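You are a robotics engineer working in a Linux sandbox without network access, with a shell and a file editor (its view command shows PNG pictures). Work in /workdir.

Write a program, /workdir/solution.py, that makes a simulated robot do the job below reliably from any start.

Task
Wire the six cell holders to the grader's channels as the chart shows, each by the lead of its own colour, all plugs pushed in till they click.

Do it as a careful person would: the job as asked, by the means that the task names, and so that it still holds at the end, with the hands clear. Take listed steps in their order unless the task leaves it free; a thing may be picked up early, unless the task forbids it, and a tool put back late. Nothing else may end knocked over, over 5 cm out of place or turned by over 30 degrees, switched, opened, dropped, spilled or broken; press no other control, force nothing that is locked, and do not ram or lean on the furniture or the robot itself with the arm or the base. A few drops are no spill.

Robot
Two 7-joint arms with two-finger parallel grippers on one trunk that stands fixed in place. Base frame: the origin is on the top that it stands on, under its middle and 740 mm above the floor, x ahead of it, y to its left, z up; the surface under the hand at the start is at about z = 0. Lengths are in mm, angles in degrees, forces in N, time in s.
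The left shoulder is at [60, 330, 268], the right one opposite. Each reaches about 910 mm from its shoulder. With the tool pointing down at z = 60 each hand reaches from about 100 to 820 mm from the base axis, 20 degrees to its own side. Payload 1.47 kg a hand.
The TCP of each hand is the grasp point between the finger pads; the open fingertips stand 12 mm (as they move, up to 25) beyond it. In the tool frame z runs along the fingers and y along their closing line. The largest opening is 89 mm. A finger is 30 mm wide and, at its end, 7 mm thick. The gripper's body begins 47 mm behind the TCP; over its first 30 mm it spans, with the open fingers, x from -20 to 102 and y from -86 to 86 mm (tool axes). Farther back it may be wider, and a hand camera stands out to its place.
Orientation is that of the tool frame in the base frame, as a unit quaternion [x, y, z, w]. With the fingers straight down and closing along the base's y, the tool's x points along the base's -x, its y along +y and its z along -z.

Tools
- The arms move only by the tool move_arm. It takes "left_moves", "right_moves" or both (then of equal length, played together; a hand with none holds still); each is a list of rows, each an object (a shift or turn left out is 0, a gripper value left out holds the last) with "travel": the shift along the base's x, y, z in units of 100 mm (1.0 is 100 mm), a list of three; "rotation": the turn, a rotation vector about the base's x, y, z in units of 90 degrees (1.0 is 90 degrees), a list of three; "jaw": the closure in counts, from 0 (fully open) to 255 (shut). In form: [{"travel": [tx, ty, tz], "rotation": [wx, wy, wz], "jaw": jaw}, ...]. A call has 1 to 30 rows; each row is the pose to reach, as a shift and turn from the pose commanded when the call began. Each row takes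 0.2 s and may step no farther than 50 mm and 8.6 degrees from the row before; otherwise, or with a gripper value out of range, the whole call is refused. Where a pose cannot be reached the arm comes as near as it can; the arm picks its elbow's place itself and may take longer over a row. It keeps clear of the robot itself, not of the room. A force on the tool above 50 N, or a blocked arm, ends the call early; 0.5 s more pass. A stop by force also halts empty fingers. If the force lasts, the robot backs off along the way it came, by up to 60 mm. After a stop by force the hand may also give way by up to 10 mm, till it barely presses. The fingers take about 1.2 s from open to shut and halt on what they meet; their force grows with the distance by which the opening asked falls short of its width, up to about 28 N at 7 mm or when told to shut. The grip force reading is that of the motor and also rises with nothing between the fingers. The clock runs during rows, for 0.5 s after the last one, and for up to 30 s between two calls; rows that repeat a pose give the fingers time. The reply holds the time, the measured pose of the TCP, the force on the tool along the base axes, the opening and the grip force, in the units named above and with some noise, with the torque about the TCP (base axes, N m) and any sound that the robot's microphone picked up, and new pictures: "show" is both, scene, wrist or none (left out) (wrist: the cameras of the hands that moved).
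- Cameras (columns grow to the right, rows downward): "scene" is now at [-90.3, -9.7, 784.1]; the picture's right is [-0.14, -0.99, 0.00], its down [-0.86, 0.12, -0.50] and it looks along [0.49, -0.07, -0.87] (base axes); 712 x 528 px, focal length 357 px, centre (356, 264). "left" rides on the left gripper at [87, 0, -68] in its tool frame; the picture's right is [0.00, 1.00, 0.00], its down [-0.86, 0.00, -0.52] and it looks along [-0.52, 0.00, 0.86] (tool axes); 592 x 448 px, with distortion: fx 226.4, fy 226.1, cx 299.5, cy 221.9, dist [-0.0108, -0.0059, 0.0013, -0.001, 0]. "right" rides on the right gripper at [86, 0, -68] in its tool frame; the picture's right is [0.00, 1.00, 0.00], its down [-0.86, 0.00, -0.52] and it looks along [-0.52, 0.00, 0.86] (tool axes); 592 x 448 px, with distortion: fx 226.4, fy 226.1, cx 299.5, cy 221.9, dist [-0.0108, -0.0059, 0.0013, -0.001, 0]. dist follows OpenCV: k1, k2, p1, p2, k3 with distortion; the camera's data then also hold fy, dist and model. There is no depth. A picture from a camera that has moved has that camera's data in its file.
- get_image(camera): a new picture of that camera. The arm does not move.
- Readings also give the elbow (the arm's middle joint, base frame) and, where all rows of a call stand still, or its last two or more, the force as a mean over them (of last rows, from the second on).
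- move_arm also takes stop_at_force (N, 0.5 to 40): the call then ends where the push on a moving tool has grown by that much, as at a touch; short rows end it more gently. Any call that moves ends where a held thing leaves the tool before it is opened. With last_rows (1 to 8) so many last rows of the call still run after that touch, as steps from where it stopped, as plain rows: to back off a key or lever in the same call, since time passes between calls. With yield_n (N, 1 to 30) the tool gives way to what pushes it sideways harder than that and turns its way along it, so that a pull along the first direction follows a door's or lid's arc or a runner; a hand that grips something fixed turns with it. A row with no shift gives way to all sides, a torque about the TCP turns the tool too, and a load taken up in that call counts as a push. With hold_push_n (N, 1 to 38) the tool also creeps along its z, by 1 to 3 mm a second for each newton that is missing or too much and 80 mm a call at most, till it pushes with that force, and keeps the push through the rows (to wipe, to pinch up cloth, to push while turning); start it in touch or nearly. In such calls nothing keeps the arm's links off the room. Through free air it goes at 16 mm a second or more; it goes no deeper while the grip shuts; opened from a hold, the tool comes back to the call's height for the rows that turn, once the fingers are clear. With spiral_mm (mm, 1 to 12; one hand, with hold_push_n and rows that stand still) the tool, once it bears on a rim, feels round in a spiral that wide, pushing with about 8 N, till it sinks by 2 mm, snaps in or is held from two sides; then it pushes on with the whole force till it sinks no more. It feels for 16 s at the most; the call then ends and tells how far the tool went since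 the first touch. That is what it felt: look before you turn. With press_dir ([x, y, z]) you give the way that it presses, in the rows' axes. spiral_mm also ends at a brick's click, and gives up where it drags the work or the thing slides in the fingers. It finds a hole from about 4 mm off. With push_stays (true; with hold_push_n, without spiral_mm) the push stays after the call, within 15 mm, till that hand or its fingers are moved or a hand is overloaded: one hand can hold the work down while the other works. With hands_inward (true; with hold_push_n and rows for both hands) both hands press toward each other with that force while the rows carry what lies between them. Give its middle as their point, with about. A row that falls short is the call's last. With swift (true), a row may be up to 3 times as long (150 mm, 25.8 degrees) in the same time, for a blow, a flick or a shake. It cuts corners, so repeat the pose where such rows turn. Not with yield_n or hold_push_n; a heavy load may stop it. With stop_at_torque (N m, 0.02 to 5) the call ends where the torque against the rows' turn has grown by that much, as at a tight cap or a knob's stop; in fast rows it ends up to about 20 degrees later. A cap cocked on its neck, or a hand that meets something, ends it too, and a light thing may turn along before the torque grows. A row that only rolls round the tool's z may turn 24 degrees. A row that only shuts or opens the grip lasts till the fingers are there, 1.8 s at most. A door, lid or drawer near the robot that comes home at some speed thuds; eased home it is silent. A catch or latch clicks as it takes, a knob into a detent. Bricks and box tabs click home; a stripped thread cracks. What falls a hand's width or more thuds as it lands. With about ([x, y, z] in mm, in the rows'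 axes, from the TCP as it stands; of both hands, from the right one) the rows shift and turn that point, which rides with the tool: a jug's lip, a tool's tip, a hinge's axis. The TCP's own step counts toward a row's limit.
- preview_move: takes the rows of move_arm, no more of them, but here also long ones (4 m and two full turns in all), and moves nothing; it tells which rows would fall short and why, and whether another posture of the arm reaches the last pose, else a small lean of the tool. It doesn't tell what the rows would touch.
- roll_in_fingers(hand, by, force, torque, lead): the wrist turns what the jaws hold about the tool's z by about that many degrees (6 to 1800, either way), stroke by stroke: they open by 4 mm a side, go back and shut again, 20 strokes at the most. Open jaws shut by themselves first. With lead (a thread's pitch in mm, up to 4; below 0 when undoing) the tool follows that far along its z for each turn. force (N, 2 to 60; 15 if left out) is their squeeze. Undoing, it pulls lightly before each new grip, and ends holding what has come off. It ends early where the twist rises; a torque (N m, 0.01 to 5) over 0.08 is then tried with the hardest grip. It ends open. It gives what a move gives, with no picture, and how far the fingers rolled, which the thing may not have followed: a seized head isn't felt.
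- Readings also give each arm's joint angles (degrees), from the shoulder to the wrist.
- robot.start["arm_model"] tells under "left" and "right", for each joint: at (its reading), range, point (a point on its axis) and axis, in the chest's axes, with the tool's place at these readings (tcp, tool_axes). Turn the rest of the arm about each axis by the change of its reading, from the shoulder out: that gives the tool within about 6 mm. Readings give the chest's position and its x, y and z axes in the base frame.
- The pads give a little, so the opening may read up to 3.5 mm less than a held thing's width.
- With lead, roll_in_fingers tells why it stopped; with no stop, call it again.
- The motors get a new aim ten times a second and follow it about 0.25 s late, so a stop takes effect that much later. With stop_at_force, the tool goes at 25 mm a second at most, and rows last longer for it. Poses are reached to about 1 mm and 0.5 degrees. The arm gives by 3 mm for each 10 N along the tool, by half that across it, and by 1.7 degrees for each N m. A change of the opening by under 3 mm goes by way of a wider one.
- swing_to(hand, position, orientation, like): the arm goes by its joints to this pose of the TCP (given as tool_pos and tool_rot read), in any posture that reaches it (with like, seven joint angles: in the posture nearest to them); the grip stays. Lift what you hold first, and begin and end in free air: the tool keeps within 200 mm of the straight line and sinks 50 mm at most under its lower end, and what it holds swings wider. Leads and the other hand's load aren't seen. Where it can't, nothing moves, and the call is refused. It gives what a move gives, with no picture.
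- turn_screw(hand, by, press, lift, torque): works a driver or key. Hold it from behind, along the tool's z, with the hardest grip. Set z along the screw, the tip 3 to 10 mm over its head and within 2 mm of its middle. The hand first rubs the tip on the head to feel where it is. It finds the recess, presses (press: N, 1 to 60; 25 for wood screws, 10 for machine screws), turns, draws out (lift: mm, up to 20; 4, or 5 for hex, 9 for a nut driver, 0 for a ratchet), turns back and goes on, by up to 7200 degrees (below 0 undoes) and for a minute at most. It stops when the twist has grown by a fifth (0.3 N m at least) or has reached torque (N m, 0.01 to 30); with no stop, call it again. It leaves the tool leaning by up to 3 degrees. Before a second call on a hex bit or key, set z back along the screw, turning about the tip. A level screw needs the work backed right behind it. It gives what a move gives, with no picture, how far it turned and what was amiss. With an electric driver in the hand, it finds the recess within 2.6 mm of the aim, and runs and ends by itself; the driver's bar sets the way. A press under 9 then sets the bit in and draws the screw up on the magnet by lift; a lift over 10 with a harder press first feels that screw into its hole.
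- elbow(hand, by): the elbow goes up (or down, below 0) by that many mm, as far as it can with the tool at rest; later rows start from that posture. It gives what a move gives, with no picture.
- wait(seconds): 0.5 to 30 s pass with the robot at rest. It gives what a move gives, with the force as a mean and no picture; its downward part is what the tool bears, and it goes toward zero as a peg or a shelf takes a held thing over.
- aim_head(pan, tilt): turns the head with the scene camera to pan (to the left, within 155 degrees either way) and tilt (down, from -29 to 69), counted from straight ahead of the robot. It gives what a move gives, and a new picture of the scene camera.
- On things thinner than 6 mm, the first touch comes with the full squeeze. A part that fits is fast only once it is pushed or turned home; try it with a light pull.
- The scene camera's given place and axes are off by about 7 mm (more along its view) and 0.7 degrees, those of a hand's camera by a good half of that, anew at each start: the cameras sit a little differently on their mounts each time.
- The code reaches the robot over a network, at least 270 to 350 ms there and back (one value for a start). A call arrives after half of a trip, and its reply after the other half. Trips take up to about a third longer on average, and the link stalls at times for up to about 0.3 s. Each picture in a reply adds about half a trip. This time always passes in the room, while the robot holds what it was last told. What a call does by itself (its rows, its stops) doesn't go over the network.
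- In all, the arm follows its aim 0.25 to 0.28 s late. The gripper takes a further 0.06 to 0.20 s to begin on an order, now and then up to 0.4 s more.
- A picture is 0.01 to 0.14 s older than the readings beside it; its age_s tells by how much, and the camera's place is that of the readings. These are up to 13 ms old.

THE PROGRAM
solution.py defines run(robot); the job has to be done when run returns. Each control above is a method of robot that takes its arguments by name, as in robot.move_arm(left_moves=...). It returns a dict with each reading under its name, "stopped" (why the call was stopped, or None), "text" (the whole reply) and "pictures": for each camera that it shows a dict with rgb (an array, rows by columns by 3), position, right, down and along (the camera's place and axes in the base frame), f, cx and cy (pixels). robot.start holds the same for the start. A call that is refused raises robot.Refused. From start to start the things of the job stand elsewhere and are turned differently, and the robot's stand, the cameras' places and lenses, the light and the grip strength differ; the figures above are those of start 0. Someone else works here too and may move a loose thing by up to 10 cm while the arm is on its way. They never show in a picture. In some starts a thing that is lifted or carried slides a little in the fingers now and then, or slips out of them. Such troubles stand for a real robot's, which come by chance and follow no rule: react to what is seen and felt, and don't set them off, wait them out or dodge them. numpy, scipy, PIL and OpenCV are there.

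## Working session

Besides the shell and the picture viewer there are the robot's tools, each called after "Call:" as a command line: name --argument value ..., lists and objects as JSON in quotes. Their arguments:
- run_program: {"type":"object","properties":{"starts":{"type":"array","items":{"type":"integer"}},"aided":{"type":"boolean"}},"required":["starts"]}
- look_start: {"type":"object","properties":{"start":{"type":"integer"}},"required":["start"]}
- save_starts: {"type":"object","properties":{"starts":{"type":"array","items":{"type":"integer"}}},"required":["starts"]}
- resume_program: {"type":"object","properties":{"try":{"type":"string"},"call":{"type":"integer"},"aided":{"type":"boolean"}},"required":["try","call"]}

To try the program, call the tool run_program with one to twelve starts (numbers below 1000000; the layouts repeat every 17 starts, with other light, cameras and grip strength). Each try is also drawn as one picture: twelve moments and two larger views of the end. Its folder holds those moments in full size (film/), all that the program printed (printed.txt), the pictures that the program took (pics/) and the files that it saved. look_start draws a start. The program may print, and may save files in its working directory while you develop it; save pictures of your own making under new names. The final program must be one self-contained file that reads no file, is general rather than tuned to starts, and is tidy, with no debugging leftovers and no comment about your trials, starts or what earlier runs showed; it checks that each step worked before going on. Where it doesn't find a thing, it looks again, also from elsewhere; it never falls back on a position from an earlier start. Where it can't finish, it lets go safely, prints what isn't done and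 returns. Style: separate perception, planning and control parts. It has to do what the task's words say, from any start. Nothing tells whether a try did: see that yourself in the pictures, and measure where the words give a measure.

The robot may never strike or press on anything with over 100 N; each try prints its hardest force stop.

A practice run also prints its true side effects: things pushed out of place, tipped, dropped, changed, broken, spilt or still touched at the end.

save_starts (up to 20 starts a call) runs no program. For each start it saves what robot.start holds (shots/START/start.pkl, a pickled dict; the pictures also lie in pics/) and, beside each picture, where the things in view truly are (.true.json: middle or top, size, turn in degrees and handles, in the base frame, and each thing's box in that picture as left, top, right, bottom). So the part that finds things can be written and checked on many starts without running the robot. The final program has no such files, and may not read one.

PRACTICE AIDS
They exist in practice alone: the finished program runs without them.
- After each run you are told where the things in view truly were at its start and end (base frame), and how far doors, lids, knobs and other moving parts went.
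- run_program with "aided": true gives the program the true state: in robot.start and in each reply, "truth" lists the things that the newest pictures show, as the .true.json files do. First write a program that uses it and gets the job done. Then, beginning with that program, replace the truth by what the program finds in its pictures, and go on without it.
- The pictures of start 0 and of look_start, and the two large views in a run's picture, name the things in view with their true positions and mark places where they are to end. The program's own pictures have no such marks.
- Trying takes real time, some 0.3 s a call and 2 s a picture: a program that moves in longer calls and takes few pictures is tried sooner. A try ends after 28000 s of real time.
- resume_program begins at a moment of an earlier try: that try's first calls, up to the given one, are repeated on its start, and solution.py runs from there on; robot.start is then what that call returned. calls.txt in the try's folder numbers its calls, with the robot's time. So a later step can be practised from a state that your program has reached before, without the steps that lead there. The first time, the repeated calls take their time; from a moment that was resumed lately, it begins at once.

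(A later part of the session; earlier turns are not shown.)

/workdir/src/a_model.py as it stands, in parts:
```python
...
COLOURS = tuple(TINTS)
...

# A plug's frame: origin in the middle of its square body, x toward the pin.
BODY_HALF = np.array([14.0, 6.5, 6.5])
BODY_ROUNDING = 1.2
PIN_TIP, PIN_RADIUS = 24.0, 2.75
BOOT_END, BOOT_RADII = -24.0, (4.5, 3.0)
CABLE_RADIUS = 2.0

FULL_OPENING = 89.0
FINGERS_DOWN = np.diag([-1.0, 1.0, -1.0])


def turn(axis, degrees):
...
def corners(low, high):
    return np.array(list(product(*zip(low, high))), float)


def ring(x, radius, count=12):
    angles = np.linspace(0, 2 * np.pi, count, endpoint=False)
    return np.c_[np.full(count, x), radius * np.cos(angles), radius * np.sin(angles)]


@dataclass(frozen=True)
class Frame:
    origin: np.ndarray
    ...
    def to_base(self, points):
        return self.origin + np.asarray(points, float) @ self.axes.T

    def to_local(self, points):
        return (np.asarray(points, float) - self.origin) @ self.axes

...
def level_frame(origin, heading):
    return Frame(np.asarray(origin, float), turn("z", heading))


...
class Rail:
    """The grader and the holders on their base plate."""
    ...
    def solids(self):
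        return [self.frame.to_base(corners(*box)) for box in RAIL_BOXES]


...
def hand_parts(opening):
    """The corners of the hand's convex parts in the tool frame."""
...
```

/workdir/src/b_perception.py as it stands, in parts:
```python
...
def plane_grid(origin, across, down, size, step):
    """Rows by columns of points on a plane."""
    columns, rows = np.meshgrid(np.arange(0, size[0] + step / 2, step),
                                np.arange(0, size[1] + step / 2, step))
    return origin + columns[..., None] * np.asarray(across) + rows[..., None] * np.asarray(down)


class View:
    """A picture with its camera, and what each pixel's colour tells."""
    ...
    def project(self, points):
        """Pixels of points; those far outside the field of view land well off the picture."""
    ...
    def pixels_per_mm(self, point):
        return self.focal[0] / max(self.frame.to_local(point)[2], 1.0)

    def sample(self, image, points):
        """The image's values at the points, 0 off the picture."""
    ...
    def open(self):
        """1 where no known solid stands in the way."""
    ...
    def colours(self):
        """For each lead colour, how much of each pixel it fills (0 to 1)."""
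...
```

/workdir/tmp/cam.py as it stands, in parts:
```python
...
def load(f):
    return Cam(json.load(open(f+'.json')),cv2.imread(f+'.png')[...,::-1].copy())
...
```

View /workdir/tmp/a.png

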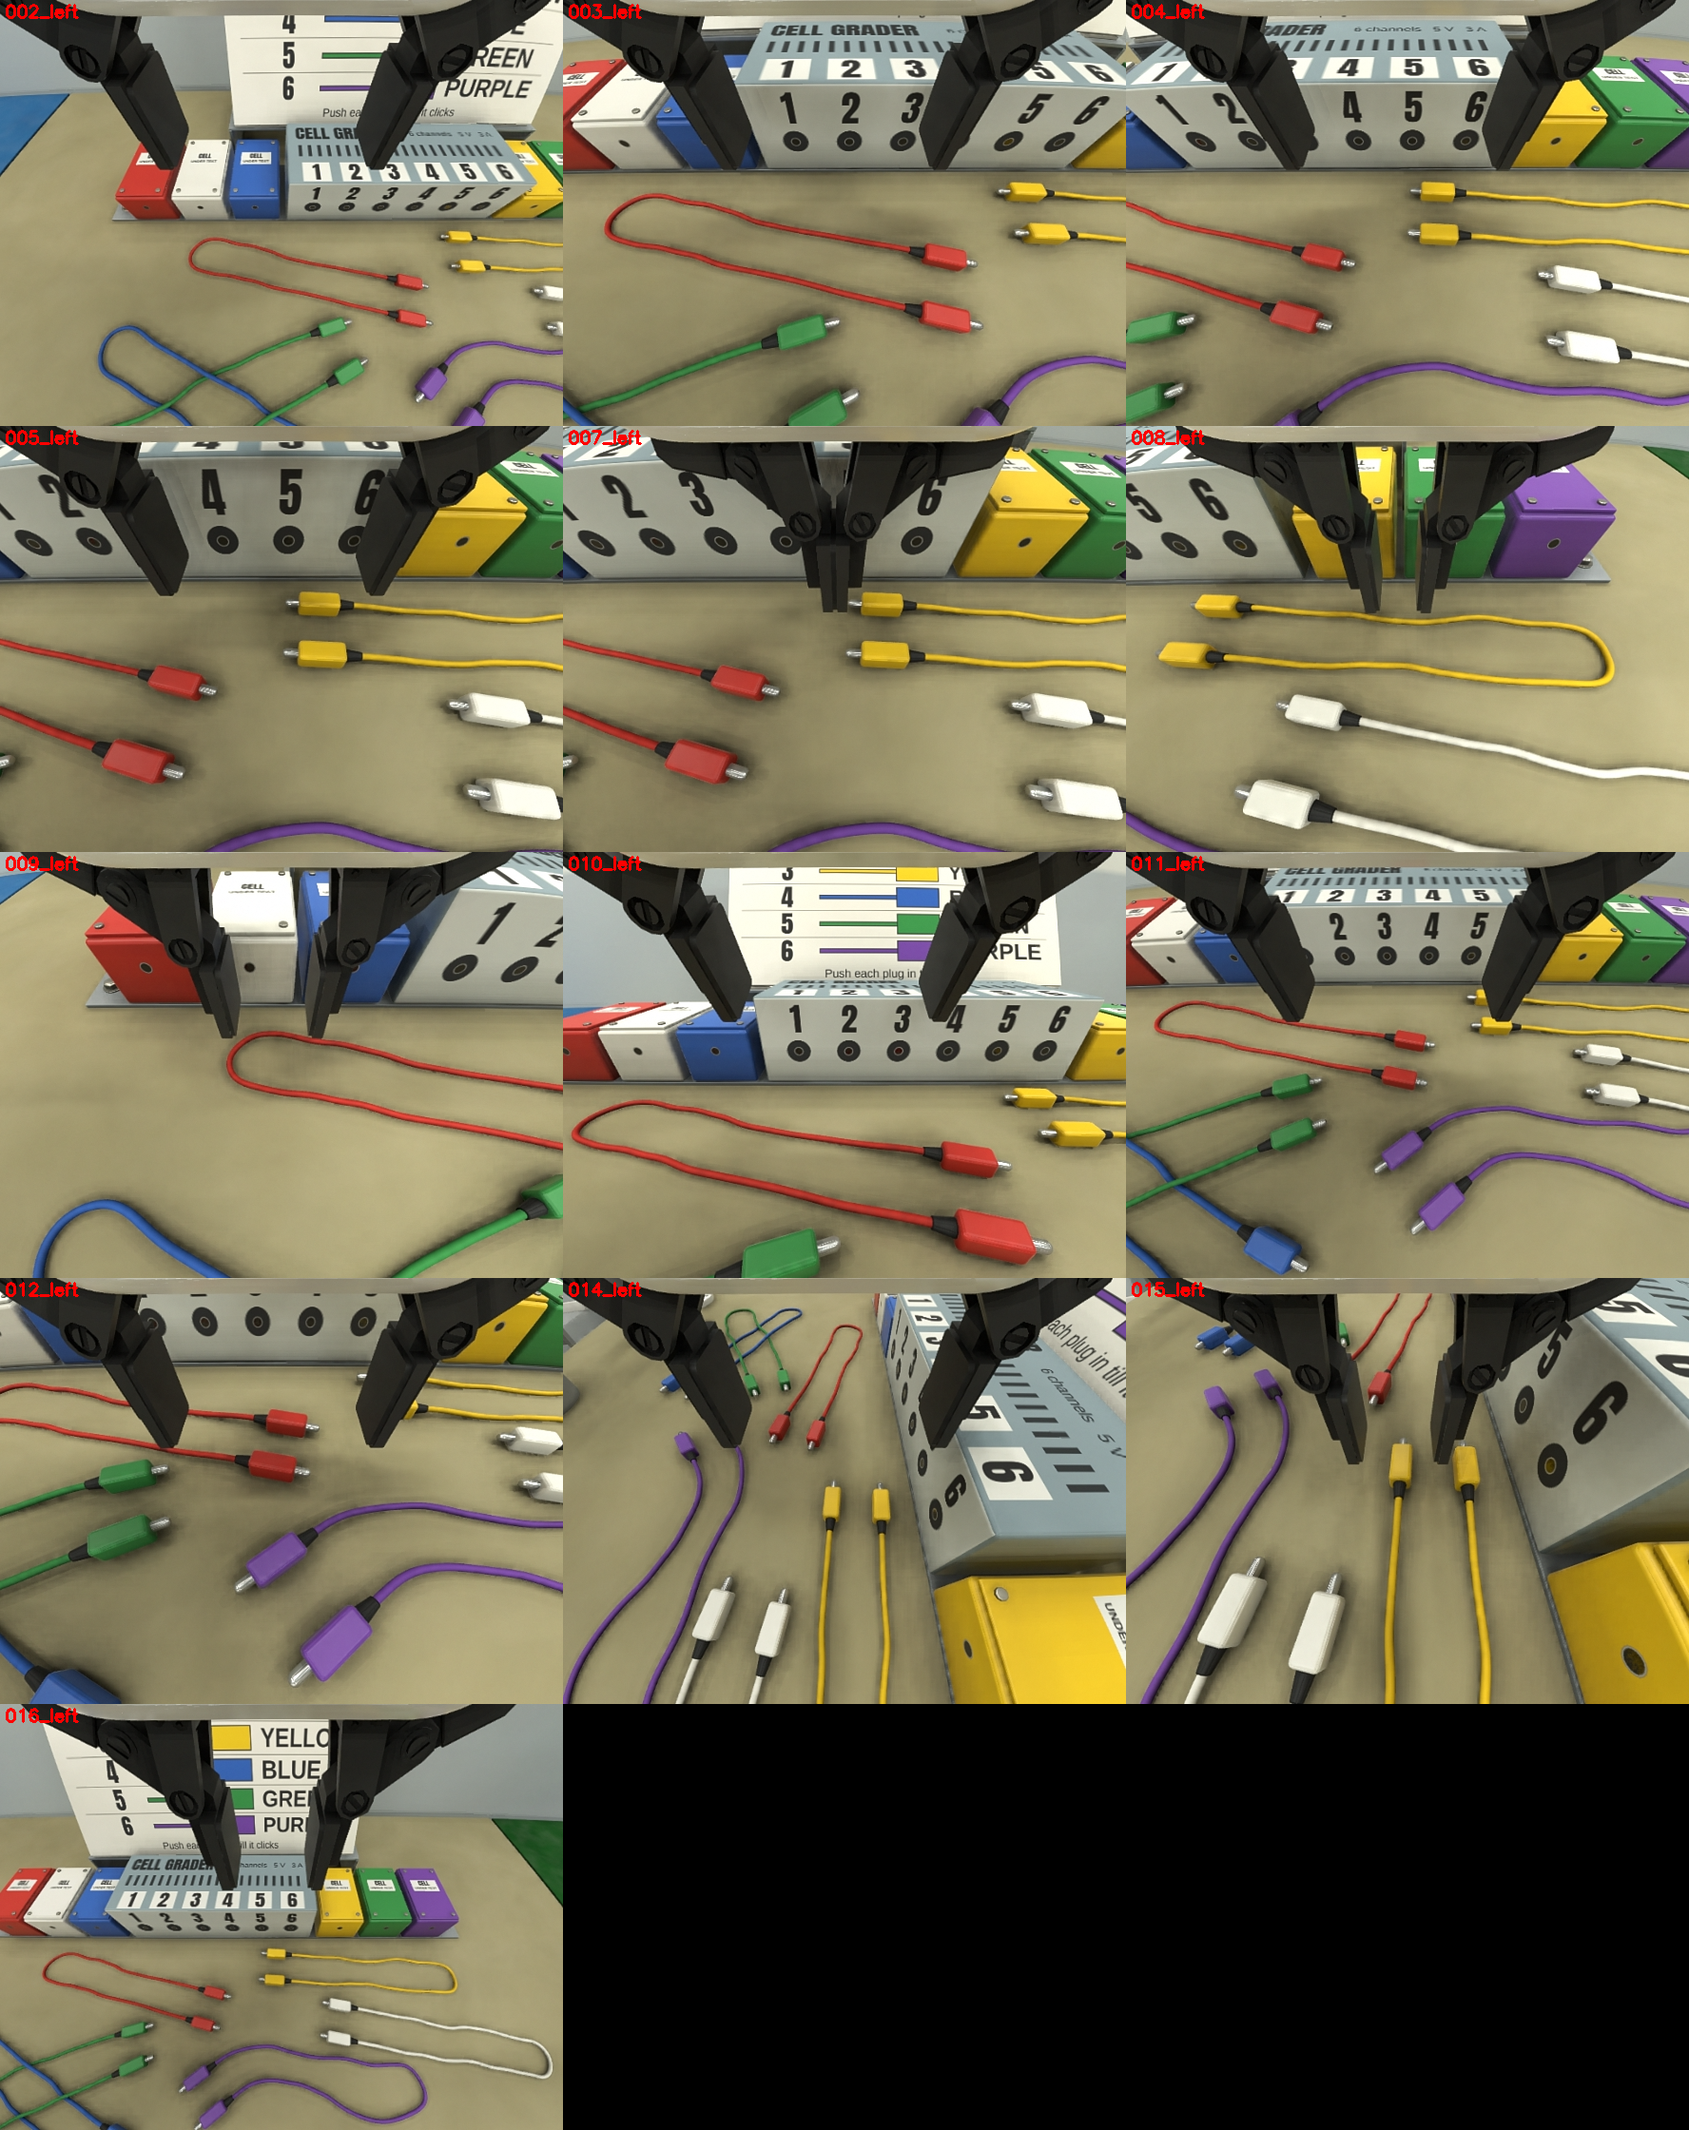

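View /workdir/tmp/b.png

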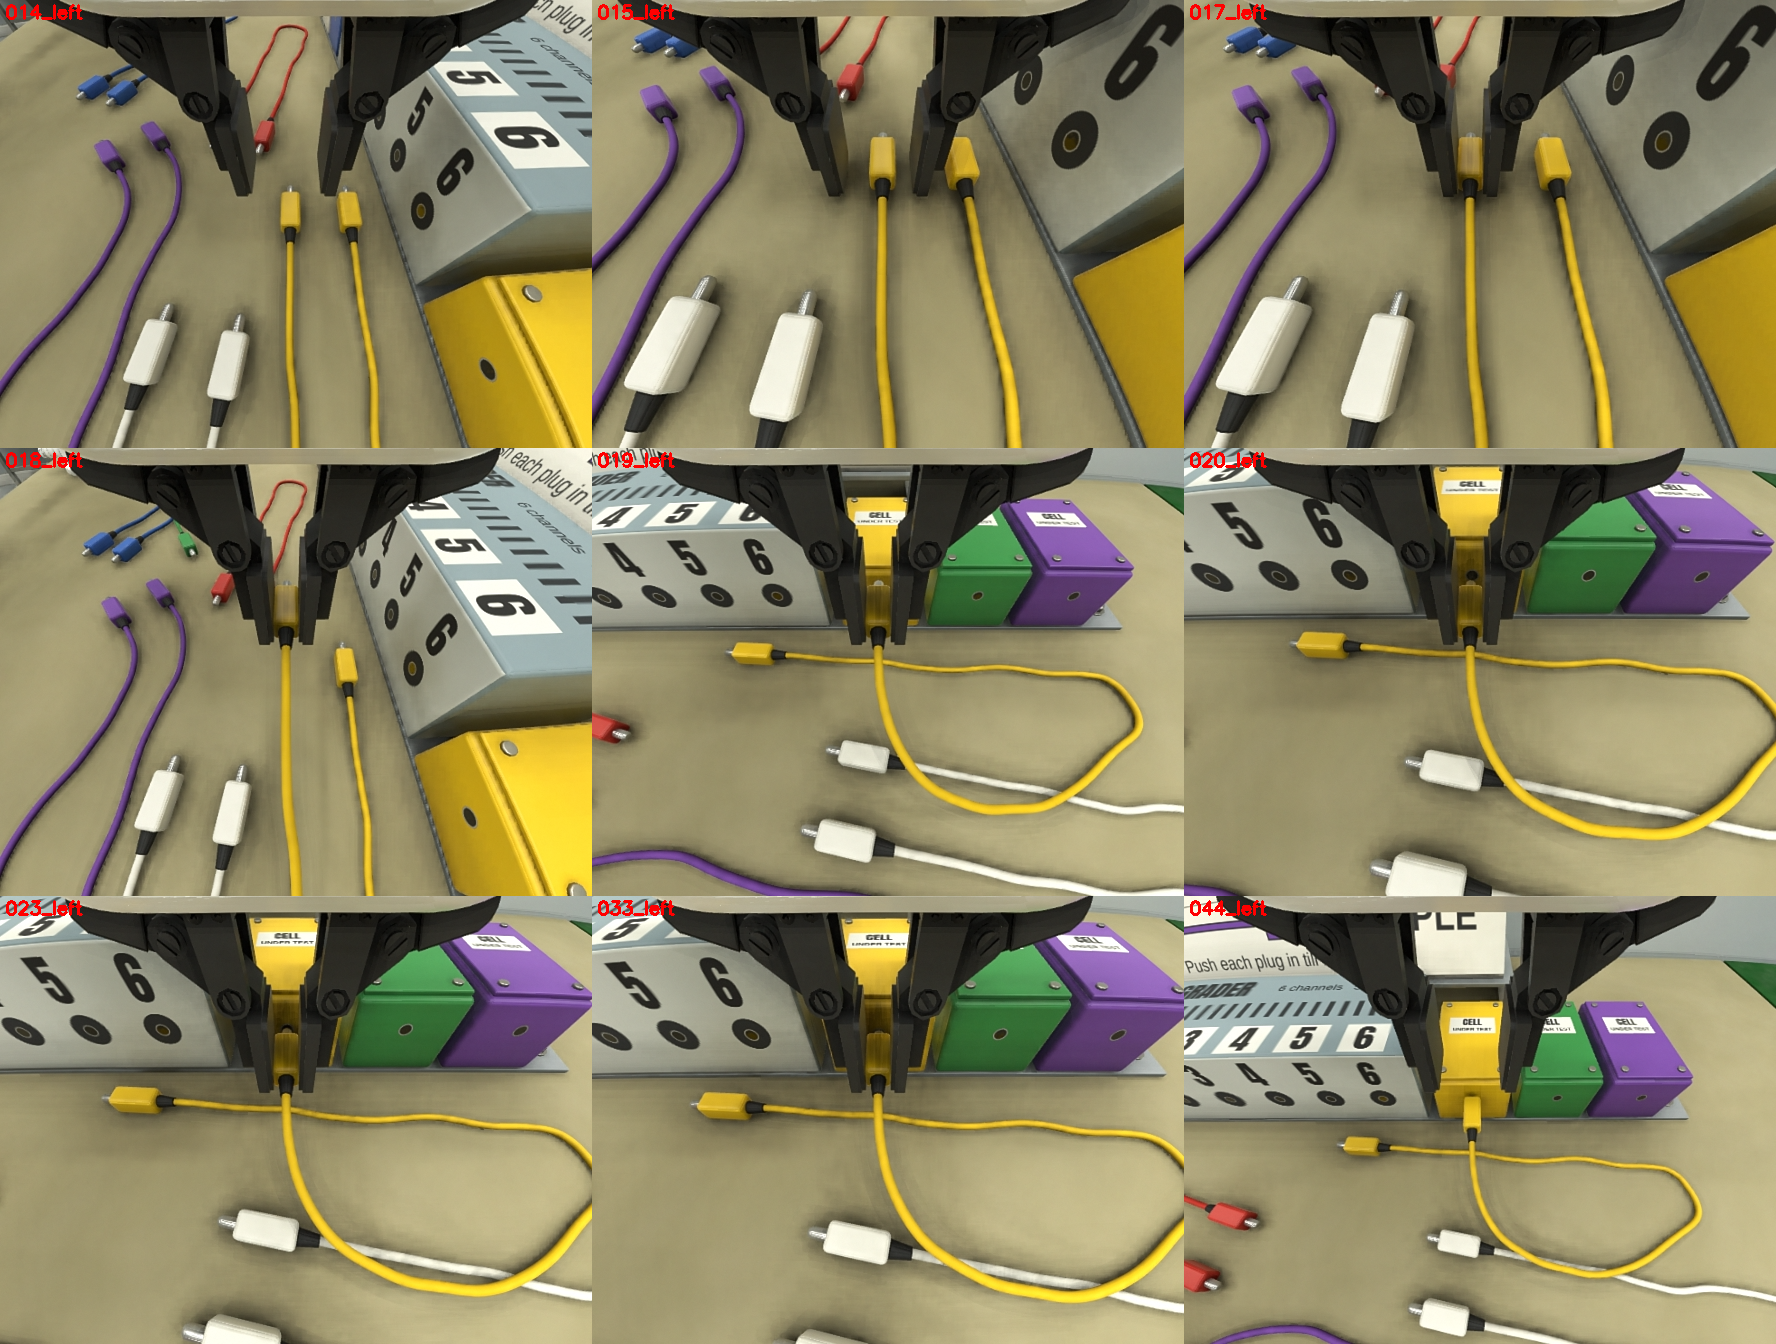

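```bash
cd /workdir; python - <<'E'
import json,glob,numpy as np,pickle
np.set_printoptions(precision=1,suppress=True,linewidth=200)
for f in sorted(glob.glob('runs/003_start0/pics/*left.json')):
    d=json.load(open(f)); print(f[-13:],np.array(d['position']),np.round(d['along'],2))
print(d)
L=pickle.load(open('runs/006_start0/log.pkl','rb'))
for r in L:
    if r.get('heard') or r['stopped']:
        print({k:v for k,v in r.items() if k not in('pictures','truth','text')}); print()
s=pickle.load(open('shots/5/start.pkl','rb'))
print({k:v for k,v in s.items() if k not in('pictures','truth','text')})
print({k:v for k,v in s['pictures']['left'].items() if k!='rgb'})
E
ls runs/006_start0 runs/004_start0; tail -20 runs/004_start0/printed.txt | cut -c1-250
```

```text
000_left.json [269.5 163.8 400.9] [ 0.5 -0.  -0.9]
002_left.json [294.1  98.5 267.2] [ 0.5  0.  -0.9]
003_left.json [303.   19.  157.2] [ 0.5  0.  -0.9]
004_left.json [ 303.3 -110.6  156.3] [ 0.5  0.  -0.9]
005_left.json [ 314.4 -110.   126.5] [ 0.5 -0.  -0.9]
007_left.json [ 314.4 -110.   126.7] [ 0.5 -0.  -0.9]
008_left.json [ 313.8 -270.6  128.4] [ 0.5  0.  -0.9]
009_left.json [313.  178.3 127.5] [ 0.5 -0.  -0.9]
010_left.json [271.8  18.9 115.7] [ 0.9 -0.  -0.5]
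011_left.json [232.3 -48.5 167.3] [ 0.5  0.  -0.8]
012_left.json [234.3 -47.3 115.6] [ 0.5  0.  -0.9]
014_left.json [ 381.3 -225.6  167.7] [-0.   0.5 -0.9]
015_left.json [ 375.4 -225.5  118. ] [-0.   0.5 -0.9]
016_left.json [ 288.7 -138.8  317.8] [ 0.5 -0.  -0.9]
{'position': [288.7, -138.8, 317.8], 'right': [-0.0, 1.0, -0.0059], 'down': [0.8555, 0.003, 0.5178], 'along': [0.5178, -0.005, -0.8555], 'f': 226.4, 'cx': 299.5, 'cy': 221.9, 'fy': 226.1, 'dist': [-0.0108, -0.0059, 0.0013, -0.001, 0], 'model': 'radial', 'age_s': 0.049}
{'stopped': 'stopped in row 5 (left hand): it sank and bears again, or is held from two sides; the commanded pose is now the measured one', 'clock': 37.0, 'left_tool_pos': [427.5, -235.4, 57.3], 'left_tool_rot': [0.001, 1.0, 0.011, -0.026], 'left_force': [-0.7, 0.1, -0.1], 'left_mean force': [-7.74, 1.93, 1.39], 'left_ft_torque': [-0.02, -0.01, 0.03], 'left_width': 13.1, 'left_finger_force': 28.0, 'left_joint angles': [55.7, 54.8, 1.2, 62.2, 1.0, 65.7, -124.1], 'left_elbow': [208.9, 110.8, 394.8], 'right_tool_pos': [298.8, -479.5, 330.9], 'right_tool_rot': [0.0, 1.0, 0.0, 0.0], 'right_force': [-0.5, 0.0, -0.1], 'right_mean force': [-0.04, 0.04, -0.06], 'right_ft_torque': [0.01, -0.04, 0.03], 'right_width': 89.1, 'right_finger_force': 0.0, 'right_joint angles': [47.2, -66.5, -40.4, 129.5, -38.3, 106.5, -164.2], 'right_elbow': [-87.8, -538.8, 421.8], "left joints allow a turn about the tool's z of": [60.0, -320.0], 'the left tool went since the first touch': [6.7, -0.4, 1.0], 'chest position': [-0.1, 0.0, 267.9], 'chest axes': [[1.0, 0.0, 0.0], [0.0, 1.0, 0.0], [0.0, 0.0, 1.0]], 'head pan, tilt': [-7.9, 60.3], 'heard': 'snap', 'stopped in row 5 (left hand)': 'it sank and bears again, or is held from two sides; the commanded pose is now the measured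 one'}

{'stopped': None, 'clock': 45.9, 'left_tool_pos': [417.6, -235.4, 57.4], 'left_tool_rot': [0.001, 1.0, 0.01, -0.027], 'left_force': [-0.1, 0.3, 0.6], 'left_mean force': [0.95, -0.74, -0.36], 'left_ft_torque': [-0.02, -0.02, -0.01], 'left_width': 12.7, 'left_finger_force': 28.2, 'left_joint angles': [56.3, 53.2, 1.4, 65.0, 0.9, 64.4, -123.4], 'left_elbow': [206.0, 109.1, 399.2], 'right_tool_pos': [298.8, -479.5, 330.9], 'right_tool_rot': [0.0, 1.0, 0.0, 0.0], 'right_force': [-0.8, -0.4, -0.1], 'right_mean force': [-0.14, -0.18, 0.08], 'right_ft_torque': [-0.01, 0.0, -0.01], 'right_width': 89.1, 'right_finger_force': 0.0, 'right_joint angles': [47.2, -66.5, -40.4, 129.5, -38.3, 106.5, -164.2], 'right_elbow': [-87.8, -538.8, 421.8], "left joints allow a turn about the tool's z of": [60.0, -320.0], 'chest position': [-0.1, 0.0, 267.9], 'chest axes': [[1.0, 0.0, 0.0], [0.0, 1.0, 0.0], [0.0, 0.0, 1.0]], 'head pan, tilt': [-7.9, 60.3], 'heard': 'pop'}

{'stopped': None, 'clock': 68.4, 'left_tool_pos': [427.1, -235.9, 55.9], 'left_tool_rot': [-0.001, 1.0, 0.01, -0.009], 'left_force': [-19.4, 18.4, 11.4], 'left_mean force': [-19.4, 18.34, 11.88], 'left_ft_torque': [0.37, 0.11, 0.35], 'left_width': 13.3, 'left_finger_force': 27.9, 'left_joint angles': [56.2, 53.6, 1.2, 64.9, -0.8, 63.0, -122.5], 'left_elbow': [205.5, 108.4, 401.1], 'right_tool_pos': [298.8, -479.4, 331.0], 'right_tool_rot': [0.0, 1.0, 0.0, 0.0], 'right_force': [-0.2, -0.4, -1.0], 'right_mean force': [-0.43, 0.09, -0.11], 'right_ft_torque': [-0.02, -0.03, 0.01], 'right_width': 89.1, 'right_finger_force': 0.0, 'right_joint angles': [47.2, -66.5, -40.4, 129.5, -38.3, 106.5, -164.2], 'right_elbow': [-87.8, -538.8, 421.8], "left joints allow a turn about the tool's z of": [60.0, -320.0], 'chest position': [-0.1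, 0.0, 267.9], 'chest axes': [[1.0, 0.0, 0.0002], [0.0, 1.0, -0.0001], [-0.0002, 0.0001, 1.0]], 'head pan, tilt': [-7.9, 60.3], 'heard': 'snap'}

{'stopped': None, 'clock': 73.6, 'left_tool_pos': [400.7, -235.8, 56.9], 'left_tool_rot': [0.001, 1.0, 0.0, -0.001], 'left_force': [0.1, 0.5, 0.0], 'left_mean force': [-0.15, 0.08, -0.21], 'left_ft_torque': [0.01, -0.02, -0.03], 'left_width': 13.0, 'left_finger_force': 28.0, 'left_joint angles': [57.7, 48.6, 1.8, 73.9, -1.5, 57.6, -120.5], 'left_elbow': [193.7, 114.3, 422.8], 'right_tool_pos': [298.8, -479.5, 330.9], 'right_tool_rot': [0.0, 1.0, 0.0, 0.0], 'right_force': [-0.6, 0.5, 0.0], 'right_mean force': [0.08, 0.26, 0.08], 'right_ft_torque': [-0.02, -0.01, -0.01], 'right_width': 89.1, 'right_finger_force': 0.0, 'right_joint angles': [47.2, -66.5, -40.4, 129.5, -38.3, 106.5, -164.2], 'right_elbow': [-87.8, -538.8, 421.8], "left joints allow a turn about the tool's z of": [70.0, -320.0], 'chest position': [-0.1, 0.0, 267.9], 'chest axes': [[1.0, 0.0, 0.0], [0.0, 1.0, 0.0], [0.0, 0.0, 1.0]], 'head pan, tilt': [-7.9, 60.3], 'heard': 'pop'}

{'stopped': None, 'clock': 80.2, 'left_tool_pos': [427.5, -235.4, 56.0], 'left_tool_rot': [0.001, 1.0, 0.007, -0.011], 'left_force': [-21.0, 13.3, 8.0], 'left_mean force': [-16.9, 11.0, 6.92], 'left_ft_torque': [0.27, 0.2, 0.24], 'left_width': 13.2, 'left_finger_force': 28.8, 'left_joint angles': [55.4, 53.4, 2.3, 65.2, -1.4, 62.8, -122.7], 'left_elbow': [208.2, 109.3, 397.1], 'right_tool_pos': [298.8, -479.5, 331.0], 'right_tool_rot': [0.0, 1.0, 0.0, 0.0], 'right_force': [-0.4, -0.2, -0.5], 'right_mean force': [-0.02, 0.08, 0.08], 'right_ft_torque': [0.0, -0.04, 0.01], 'right_width': 89.1, 'right_finger_force': 0.1, 'right_joint angles': [47.2, -66.5, -40.4, 129.5, -38.3, 106.5, -164.2], 'right_elbow':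 [-87.8, -538.8, 421.8], "left joints allow a turn about the tool's z of": [60.0, -320.0], 'chest position': [-0.1, 0.0, 267.9], 'chest axes': [[1.0, 0.0, 0.0001], [0.0, 1.0, -0.0001], [-0.0001, 0.0001, 1.0]], 'head pan, tilt': [-7.9, 60.3], 'heard': 'snap'}

{'stopped': None, 'clock': 0.0, 'left_tool_pos': [350.4, 174.9, 365.2], 'left_tool_rot': [0.0, 1.0, 0.0, 0.0], 'left_force': [-0.7, -0.5, 0.5], 'left_ft_torque': [0.02, 0.03, 0.01], 'left_width': 88.8, 'left_finger_force': 0.1, 'left_joint angles': [61.1, -31.7, -23.4, 120.6, -12.0, 88.9, -138.9], 'left_elbow': [23.2, 438.9, 544.3], 'right_tool_pos': [357.4, -159.9, 344.5], 'right_tool_rot': [0.0, 1.0, 0.0, 0.0], 'right_force': [-0.3, 0.0, -0.2], 'right_ft_torque': [-0.04, 0.0, -0.01], 'right_width': 88.8, 'right_finger_force': 0.1, 'right_joint angles': [58.3, -28.7, -21.5, 122.7, -10.2, 84.5, -139.7], 'right_elbow': [28.8, -424.3, 548.2], 'chest position': [-0.1, 0.0, 268.0], 'chest axes': [[1.0, -0.0002, 0.0], [0.0002, 1.0, 0.0], [0.0, 0.0, 1.0]], 'head pan, tilt': [-5.8, 59.9], 'arm_model': {'left': {'at': [61.13, -31.7, -23.38, 120.64, -12.04, 88.94, -138.85], 'range': [[-175.0, 175.0], [-116.0, 118.0], [-175.0, 175.0], [-3.0, 181.0], [-175.0, 175.0], [-95.0, 178.0], [-175.0, 175.0]], 'point': [[60.0, 330.0, 0.0], [60.0, 330.0, 0.0], [-14.3, 464.8, 249.3], [23.7, 439.0, 274.6], [293.2, 224.8, 344.1], [293.2, 224.8, 344.1], [350.4, 174.8, 247.1]], 'axis': [[0.0, 0.0, -1.0], [0.8757, 0.4828, 0.0], [0.2537, -0.4602, -0.8508], [0.6409, 0.7388, -0.2085], [-0.7527, 0.6581, 0.0185], [0.6582, 0.7528, 0.0], [0.0, 0.0, 1.0]], 'slides': [False, False, False, False, False, False, False], 'tcp': [350.4, 174.8, 97.3], 'tool_axes': [[-1.0, 0.0003, 0.0], [0.0003, 1.0, 0.0], [0.0, 0.0, -1.0]]}, 'right': {'at': [58.32, -28.74, -21.5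, 122.66, -10.2, 84.46, -139.73], 'range': [[-175.0, 175.0], [-116.0, 118.0], [-175.0, 175.0], [-3.0, 181.0], [-175.0, 175.0], [-95.0, 178.0], [-175.0, 175.0]], 'point': [[60.0, -330.0, 0.0], [60.0, -330.0, 0.0], [-14.0, -449.9, 256.9], [24.9, -423.5, 280.4], [299.5, -209.0, 323.3], [299.5, -209.0, 323.3], [357.5, -159.8, 226.3]], 'axis': [[0.0, 0.0, 1.0], [-0.851, 0.5252, 0.0], [-0.2526, -0.4092, 0.8768], [-0.623, 0.7621, 0.1762], [0.7596, 0.6432, -0.0965], [-0.6462, 0.7631, 0.0], [0.0, 0.0, -1.0]], 'slides': [False, False, False, False, False, False, False], 'tcp': [357.5, -159.8, 76.5], 'tool_axes': [[-1.0, 0.0003, 0.0], [0.0003, 1.0, 0.0], [0.0, 0.0, -1.0]]}}}
{'position': array([264.4, 174.6, 433.2]), 'right': array([ 0.,  1., -0.]), 'down': array([ 0.9, -0. ,  0.5]), 'along': array([ 0.5, -0. , -0.9]), 'f': 226.4, 'cx': 299.5, 'cy': 221.9, 'fy': 226.1, 'dist': array([-0., -0.,  0., -0.,  0.]), 'model': 'radial', 'age_s': 0.022}
runs/004_start0:
calls.txt
film
film.png
log.pkl
pics
printed.txt
solution.py

runs/006_start0:
calls.txt
film
film.png
log.pkl
pics
printed.txt
solution.py
left -> [ 411.7 -235.3   56.6] got [410.3, -234.2, 56.1] w 13.2 F [1.3, -0.2, -0.1] stop None t 32.3 T [-0.01, -0.02, 0.0] g 28.2 []
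left -> [ 414.7 -235.3   56.6] got [413.9, -234.1, 56.1] w 13.2 F [0.1, -0.2, 0.3] stop None t 33.9 T [-0.02, 0.02, -0.01] g 27.3 []
left -> [ 415.7 -235.3   56.6] got [414.3, -234.9, 56.8] w 13.2 F [0.4, 0.6, 0.3] stop None t 35.4 T [0.02, -0.01, 0.03] g 27.5 []
left -> [ 416.7 -235.3   56.6] got [415.5, -235.2, 56.8] w 13.2 F [-0.3, -0.3, 0.5] stop None t 36.9 T [0.0, -0.01, -0.03] g 28.1 []
left -> [ 417.7 -235.3   56.6] got [416.5, -235.0, 56.5] w 13.2 F [-0.1, -0.3, -0.5] stop None t 38.5 T [-0.02, -0.01, 0.03] g 27.7 []
left -> [ 418.7 -235.3   56.6] got [417.4, -235.0, 56.0] w 12.9 F [0.5, 0.4, -0.5] stop None t 40.0 T [-0.03, 0.02, 0.01] g 27.5 []
left -> [ 419.7 -235.3   56.6] got [417.9, -235.0, 56.1] w 12.9 F [-1.4, 0.8, -1.6] stop None t 41.5 T [0.0, 0.06, 0.03] g 27.8 []
left -> [ 420.7 -235.3   56.6] got [418.6, -235.0, 56.0] w 12.9 F [-2.1, 0.8, -0.5] stop None t 42.9 T [0.03, 0.06, 0.0] g 28.1 []
left -> [ 421.7 -235.3   56.6] got [418.9, -235.0, 56.1] w 12.9 F [-3.2, 0.9, -1.2] stop None t 44.6 T [0.03, 0.08, 0.0] g 27.3 []
left -> [ 422.7 -235.3   56.6] got [419.6, -235.1, 56.0] w 12.9 F [-3.4, 2.0, 0.1] stop None t 46.1 T [0.06, 0.05, 0.05] g 27.7 []
left -> [ 423.7 -235.3   56.6] got [419.7, -235.1, 56.1] w 12.9 F [-4.3, 2.1, -1.0] stop None t 47.6 T [0.05, 0.09, 0.02] g 28.3 []
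left -> [ 424.7 -235.3   56.6] got [420.5, -235.2, 56.0] w 12.9 F [-4.9, 1.3, -0.9] stop None t 49.1 T [0.03, 0.12, 0.08] g 28.2 []
left -> [ 425.7 -235.3   56.6] got [420.8, -235.2, 56.0] w 12.9 F [-5.5, 1.5, -0.4] stop None t 50.7 T [0.04, 0.13, 0.11] g 28.1 []
left -> [ 426.7 -235.3   56.6] got [421.1, -235.0, 56.2] w 12.9 F [-6.4, 0.8, -0.9] stop None t 52.2 T [0.05, 0.13, 0.04] g 27.8 []
left -> [ 427.7 -235.3   56.6] got [421.4, -235.0, 56.2] w 12.9 F [-8.0, 2.3, 1.2] stop None t 53.6 T [0.04, 0.14, 0.05] g 28.2 []
left -> [ 428.7 -235.3   56.6] got [422.6, -235.0, 56.2] w 12.9 F [-9.8, 3.3, 2.2] stop None t 55.1 T [0.08, 0.16, 0.09] g 28.1 []
left -> [ 429.7 -235.3   56.6] got [424.8, -235.1, 55.9] w 13.3 F [-7.6, 5.5, 2.3] stop None t 56.7 T [0.12, 0.11, 0.15] g 27.7 []
left -> [ 430.7 -235.3   56.6] got [424.9, -235.1, 55.9] w 13.3 F [-8.1, 4.3, 1.7] stop None t 58.2 T [0.11, 0.15, 0.12] g 27.7 []
left -> [ 430.7 -235.3   56.6] got [424.9, -235.0, 55.9] w 29.9 F [0.5, 0.3, 0.0] stop None t 60.6 T [-0.02, -0.03, -0.03] g 0.1 []
left -> [ 420.  -235.3  120. ] got [417.4, -235.4, 119.0] w 29.9 F [0.7, -1.0, 0.2] stop None t 62.5 T [0.01, 0.02, 0.03] g 0.0 []
```

```bash
cd /workdir; cat > src/c_plugs.py <<'E'

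# ---- plugs ---------------------------------------------------------------------------


@dataclass
class Plug:
    """A plug as one view shows it; body and boot tell how clearly those parts show (-1 to 1)."""

    colour: str
    frame: Frame
    body: float
    boot: float
    score: float

    @property
    def clear(self):
        return self.body > 0.35 and self.boot > -0.1 and self.body + self.boot > 0.75


class PlugMatcher:
    """Compares a piece of a picture with how a plug of one colour would look there."""

    def __init__(self, view, colour, middle, reach):
        self.view, self.colour = view, colour
        around = view.project(middle + corners((-36, -36, -8), (36, 36, 8)))
        scale = view.pixels_per_mm(middle)
        centre = view.project(middle)
        half = np.minimum(np.abs(around - centre).max(0), 45 * scale)
        self.corner = np.floor(centre - half).astype(int)
        self.size = np.ceil(2 * half).astype(int) + 2
        self.margin = int(np.ceil(reach * scale)) + 1
        own, unhidden = self._cut(view.colours[colour]), self._cut(view.open)
        other, dark = self._cut(view.any_colour) - own, self._cut(view.dark)
        self.gains = {"top": (2 * own + other - 1) * unhidden, "sides": own * unhidden,
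                      "boot": (2 * dark + other - 1) * unhidden, "tail": own * unhidden}

    def _cut(self, image):
        shift = np.float32(np.c_[np.eye(2), self.margin - self.corner])
        return cv2.warpAffine(image, shift, tuple(map(int, self.size + 2 * self.margin)))

    def _silhouette(self, points):
        pixels = (self.view.project(points) - self.corner + 0.5) * 4 - 0.5
        mask = np.zeros(self.size[::-1] * 4, np.uint8)
        cv2.fillConvexPoly(mask, cv2.convexHull((pixels * 16).round().astype(np.int32)), 255,
                           shift=4)
        return cv2.resize(mask, tuple(map(int, self.size)),
                          interpolation=cv2.INTER_AREA).astype(np.float32) / 255

    def parts(self, frame):
        """The pixels that each part of a plug at this frame would fill."""
        top, body, boot, tail = (self._silhouette(frame.to_base(part))
                                 for part in (PLUG_TOP, PLUG_BODY, PLUG_BOOT, PLUG_TAIL))
        if frame.to_local(self.view.frame.origin)[0] > -BODY_HALF[0]:
            boot = boot * (1 - body)
        else:
            top, body = top * (1 - boot), body * (1 - boot)
        return {"top": top, "sides": np.maximum(body - top, 0), "boot": boot,
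                "tail": tail * (1 - np.maximum(body, boot))}

    def responses(self, frame):
        """For each part, its pixels' summed gain at every shift in the picture, and its area."""
        return {name: (cv2.matchTemplate(self.gains[name], mask, cv2.TM_CCORR), mask.sum() + 0.01)
                for name, mask in self.parts(frame).items()}

    def best_shift(self, frame):
        """The plug at its best shift in the picture, and that shift in pixels."""
        responses = self.responses(frame)
        weights = {"top": 1.0, "sides": 1.0, "boot": 2.0, "tail": 1.0}
        total = sum(weights[name] * gain for name, (gain, _) in responses.items())
        peak = np.unravel_index(total.argmax(), total.shape)
        body, boot = (responses[name][0][peak] / responses[name][1] for name in ("top", "boot"))
        plug = Plug(self.colour, frame, float(body), float(boot), float(total[peak]))
        return plug, fine_peak(total, peak) - self.margin


def fine_peak(score, peak):
    """A peak's column and row to a fraction of a step."""
    padded = np.pad(score, 1, mode="reflect")
    row, column = peak[0] + 1, peak[1] + 1
    return np.array(peak[::-1]) + [
        (a - c) / min(2 * (a - 2 * b + c), -1e-9)
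        for a, b, c in (padded[row, column - 1:column + 2], padded[row - 1:row + 2, column])]


def shifted(view, frame, pixels, ways):
    """The frame moved along the given ways so that its picture moves by so many pixels."""
    slopes = view.project(frame.origin + ways) - view.project(frame.origin)
    return Frame(frame.origin + np.linalg.lstsq(slopes.T, pixels, rcond=None)[0] @ ways, frame.axes)


def fit_plug(view, colour, middle, headings, reach):
    """The plug that best explains the picture, lying level within reach of middle."""
    for _ in range(2):
        matcher = PlugMatcher(view, colour, middle, reach)
        plug, pixels = max((matcher.best_shift(level_frame(middle, heading))
                            for heading in headings), key=lambda fit: fit[0].score)
        plug.frame = shifted(view, plug.frame, pixels, np.eye(3)[:2])
        middle, headings, reach = plug.frame.origin, plug.frame.heading + np.arange(-12, 13, 3), 3
    return plug


def find_plugs(view, rail):
    """The loose plugs that show clearly in front of the rail."""
    step, far = 1.5, rail.frame.origin[0] + 5
    grid = plane_grid([far, 600, rail.bench_z + 10], [0, -1, 0], [-1, 0, 0], (1250, far - 60), step)
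    unhidden = view.sample(view.open, grid) > 0.99
    plugs = []
    for colour in COLOURS:
        filled = ((view.sample(view.colours[colour], grid) > 0.5) & unhidden).astype(np.uint8)
        thickness = cv2.distanceTransform(filled, cv2.DIST_L2, 5) * step
        for _ in range(8):
            cell = np.unravel_index(thickness.argmax(), thickness.shape)
            if thickness[cell] < 4.0:
                break
            if thickness[cell] > 20:
                _, blobs = cv2.connectedComponents(filled)
                thickness[blobs == blobs[cell]] = 0
                continue
            middle = np.r_[grid[cell][:2], rail.bench_z + BODY_HALF[2]]
            plug = fit_plug(view, colour, middle, np.arange(0, 360, 15), 11)
            thickness[np.linalg.norm(grid - grid[cell], axis=2) < 9] = 0
            if plug.clear:
                local = np.abs(plug.frame.to_local(grid))
                thickness[(local[..., 0] < 22) & (local[..., 1] < 11)] = 0
                plugs.append(plug)
    return best_pairs(plugs)


def best_pairs(plugs):
    """At most the two clearest plugs of each colour, none of them twice."""
    kept = []
    for plug in sorted(plugs, key=lambda plug: -plug.body - plug.boot):
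        mates = [other for other in kept if other.colour == plug.colour]
        if len(mates) < 2 and not any(
                np.all(np.abs(mate.frame.to_local(plug.frame.origin)[:2]) < (24, 9))
                for mate in mates):
            kept.append(plug)
    return kept
E
python - <<'E'
import re
s=open('/workdir/src/a_model.py').read()
old=s[s.index("# A plug's frame"):s.index("FULL_OPENING")]
s=s.replace(old,"")
s=s.replace('''@dataclass(frozen=True)
class Frame:''','''# A plug's frame: origin in the middle of its square body, x toward the pin.
BODY_HALF = np.array([14.0, 6.5, 6.5])
PIN_TIP, BOOT_END = 24.0, -24.0
PLUG_TOP = corners((-13.0, -5.7, 6.5), (13.0, 5.7, 6.5))[::2]
PLUG_BODY = np.concatenate([corners(-half, half) for half in BODY_HALF - 1.2 * (1 - np.eye(3))])
PLUG_BOOT = np.r_[ring(-14.0, 4.5), ring(BOOT_END, 3.0)]
PLUG_TAIL = np.r_[ring(BOOT_END, 1.8), ring(-32.0, 1.8)]


@dataclass(frozen=True)
class Frame:''')
open('/workdir/src/a_model.py','w').write(s)
E
cat > tmp/lib.py <<'E'
import json,glob,pickle,time,sys,os
exec(''.join(open(f).read() for f in sorted(glob.glob('/workdir/src/[a-z]_*.py'))))
np.set_printoptions(precision=1,suppress=True,linewidth=200)
def loadpic(f):
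    d=json.load(open(f+'.json')); d['rgb']=cv2.imread(f+'.png')[...,::-1].copy(); return d
def draw(view,plugs,scale=2,flip=True):
    im=cv2.resize(view.rgb,None,fx=scale,fy=scale,interpolation=cv2.INTER_CUBIC)
    op=cv2.resize(view.open,None,fx=scale,fy=scale,interpolation=cv2.INTER_NEAREST)
    im=(im*(0.6+0.4*op[...,None])).astype(np.uint8)
    for p in plugs:
        for part in (PLUG_BODY,PLUG_BOOT):
            px=(view.project(p.frame.to_base(part))+.5)*scale-.5
            cv2.polylines(im,[cv2.convexHull((px*16).astype(np.int32))],True,(0,255,255),1,cv2.LINE_AA,4)
    if flip: im=im[::-1,::-1].copy()
    for p in plugs:
        px=(view.project(p.frame.origin)+.5)*scale
        if flip: px=np.array(im.shape[1::-1])-px
        cv2.putText(im,'%.2f %.2f'%(p.body,p.boot),(int(px[0])+15,int(px[1])-12),0,0.45,(0,0,0),1,cv2.LINE_AA)
    return im
def tile(ims,cols,f):
    ims=list(ims)
    while len(ims)%cols: ims.append(np.zeros_like(ims[0]))
    cv2.imwrite(f,np.vstack([np.hstack(ims[i:i+cols]) for i in range(0,len(ims),cols)])[...,::-1])
E
cat > tmp/t10.py <<'E'
exec(open('/workdir/tmp/lib.py').read())
rail=Rail(level_frame([445.2,-55.5,36],0),{})
mount=np.r_[-2.65,-1.62,4.57,np.degrees(np.array([-1.16,-0.17,0.15])/100)]
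ims=[]
for n,w in ((2,89),(11,89),(15,33),(16,33)):
    pic=loadpic('runs/003_start0/pics/%03d_left'%n)
    cam=View(pic).frame
    inner=Frame(np.array([87,0,-68.]),Rotation.from_matrix(np.array([[0,1,0],[-.8555,0,-.5178],[-.5178,0,.8555]]).T).as_matrix())
    R=cam.axes@inner.axes.T; tool=Frame(cam.origin-R@inner.origin,R)
    v=View(pic,mount,rail.solids()+[tool.to_base(p) for p in hand_parts(w)])
    t=time.time(); P=find_plugs(v,rail); print(n,time.time()-t)
    for p in P: print('  ',p.colour,p.frame.origin,round(p.frame.heading),round(p.body,2),round(p.boot,2))
    ims.append(draw(v,P,1.5))
tile(ims,2,'tmp/a.png')
E
python tmp/t10.py
```

```text
2 1.2780766487121582
   green [311.7  39.8   6.5] -75 1.0 0.57
   purple [263.3 -49.7   6.5] 126 0.96 0.6
   green [273.3  28.4   6.5] -66 0.97 0.59
   red [357.8 -55.6   6.5] -105 0.99 0.56
   red [319.5 -46.2   6.5] -105 0.99 0.43
   yellow [ 416.2 -142.2    6.5] 87 0.93 0.24
   purple [231.3 -72.9   6.5] 126 0.48 0.68
   yellow [ 376.8 -139.5    6.5] 84 0.86 0.1
   white [ 342.3 -225.1    6.5] 81 0.76 0.0
11 2.3530123233795166
   red [357.1 -56.7   6.5] -105 0.99 0.84
   purple [262.6 -50.5   6.5] 126 0.98 0.84
   green [310.8  38.4   6.5] -75 0.96 0.86
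   green [272.9  27.4   6.5] -66 0.95 0.86
   red [318.7 -47.3   6.5] -105 0.99 0.81
   blue [209.   23.1   6.5] -111 0.99 0.78
   purple [230.5 -73.8   6.5] 126 1.0 0.77
   white [ 342.  -226.1    6.5] 78 0.9 0.78
   white [ 302.8 -218.5    6.5] 78 0.89 0.73
   yellow [ 374.8 -139.1    6.5] 87 0.5 0.6
15 1.99814772605896
   white [ 303.7 -218.8    6.5] 78 0.97 0.97
   white [ 342.3 -226.4    6.5] 81 0.96 0.92
   yellow [ 416.  -143.1    6.5] 87 0.93 0.41
   yellow [ 376.5 -140.5    6.5] 87 0.91 0.39
   purple [264.2 -50.9   6.5] 138 0.74 0.41
   purple [230.8 -74.5   6.5] 129 0.92 0.23
   red [359.1 -57.5   6.5] -102 0.91 -0.06
16 1.0203404426574707
   white [ 303.1 -218.8    6.5] 81 0.97 0.68
   purple [263.3 -51.2   6.5] 126 0.99 0.66
   white [ 342.  -226.4    6.5] 81 0.97 0.67
   purple [231.3 -74.3   6.5] 126 0.99 0.63
   green [273.1  27.9   6.5] -66 0.95 0.67
   red [319.9 -47.3   6.5] -105 0.97 0.65
   green [311.7  38.6   6.5] -75 0.97 0.59
   red [358.3 -56.8   6.5] -105 0.96 0.56
   yellow [ 377.  -140.3    6.5] 84 0.95 0.28
   yellow [ 416.  -142.4    6.5] 90 0.97 0.24
```

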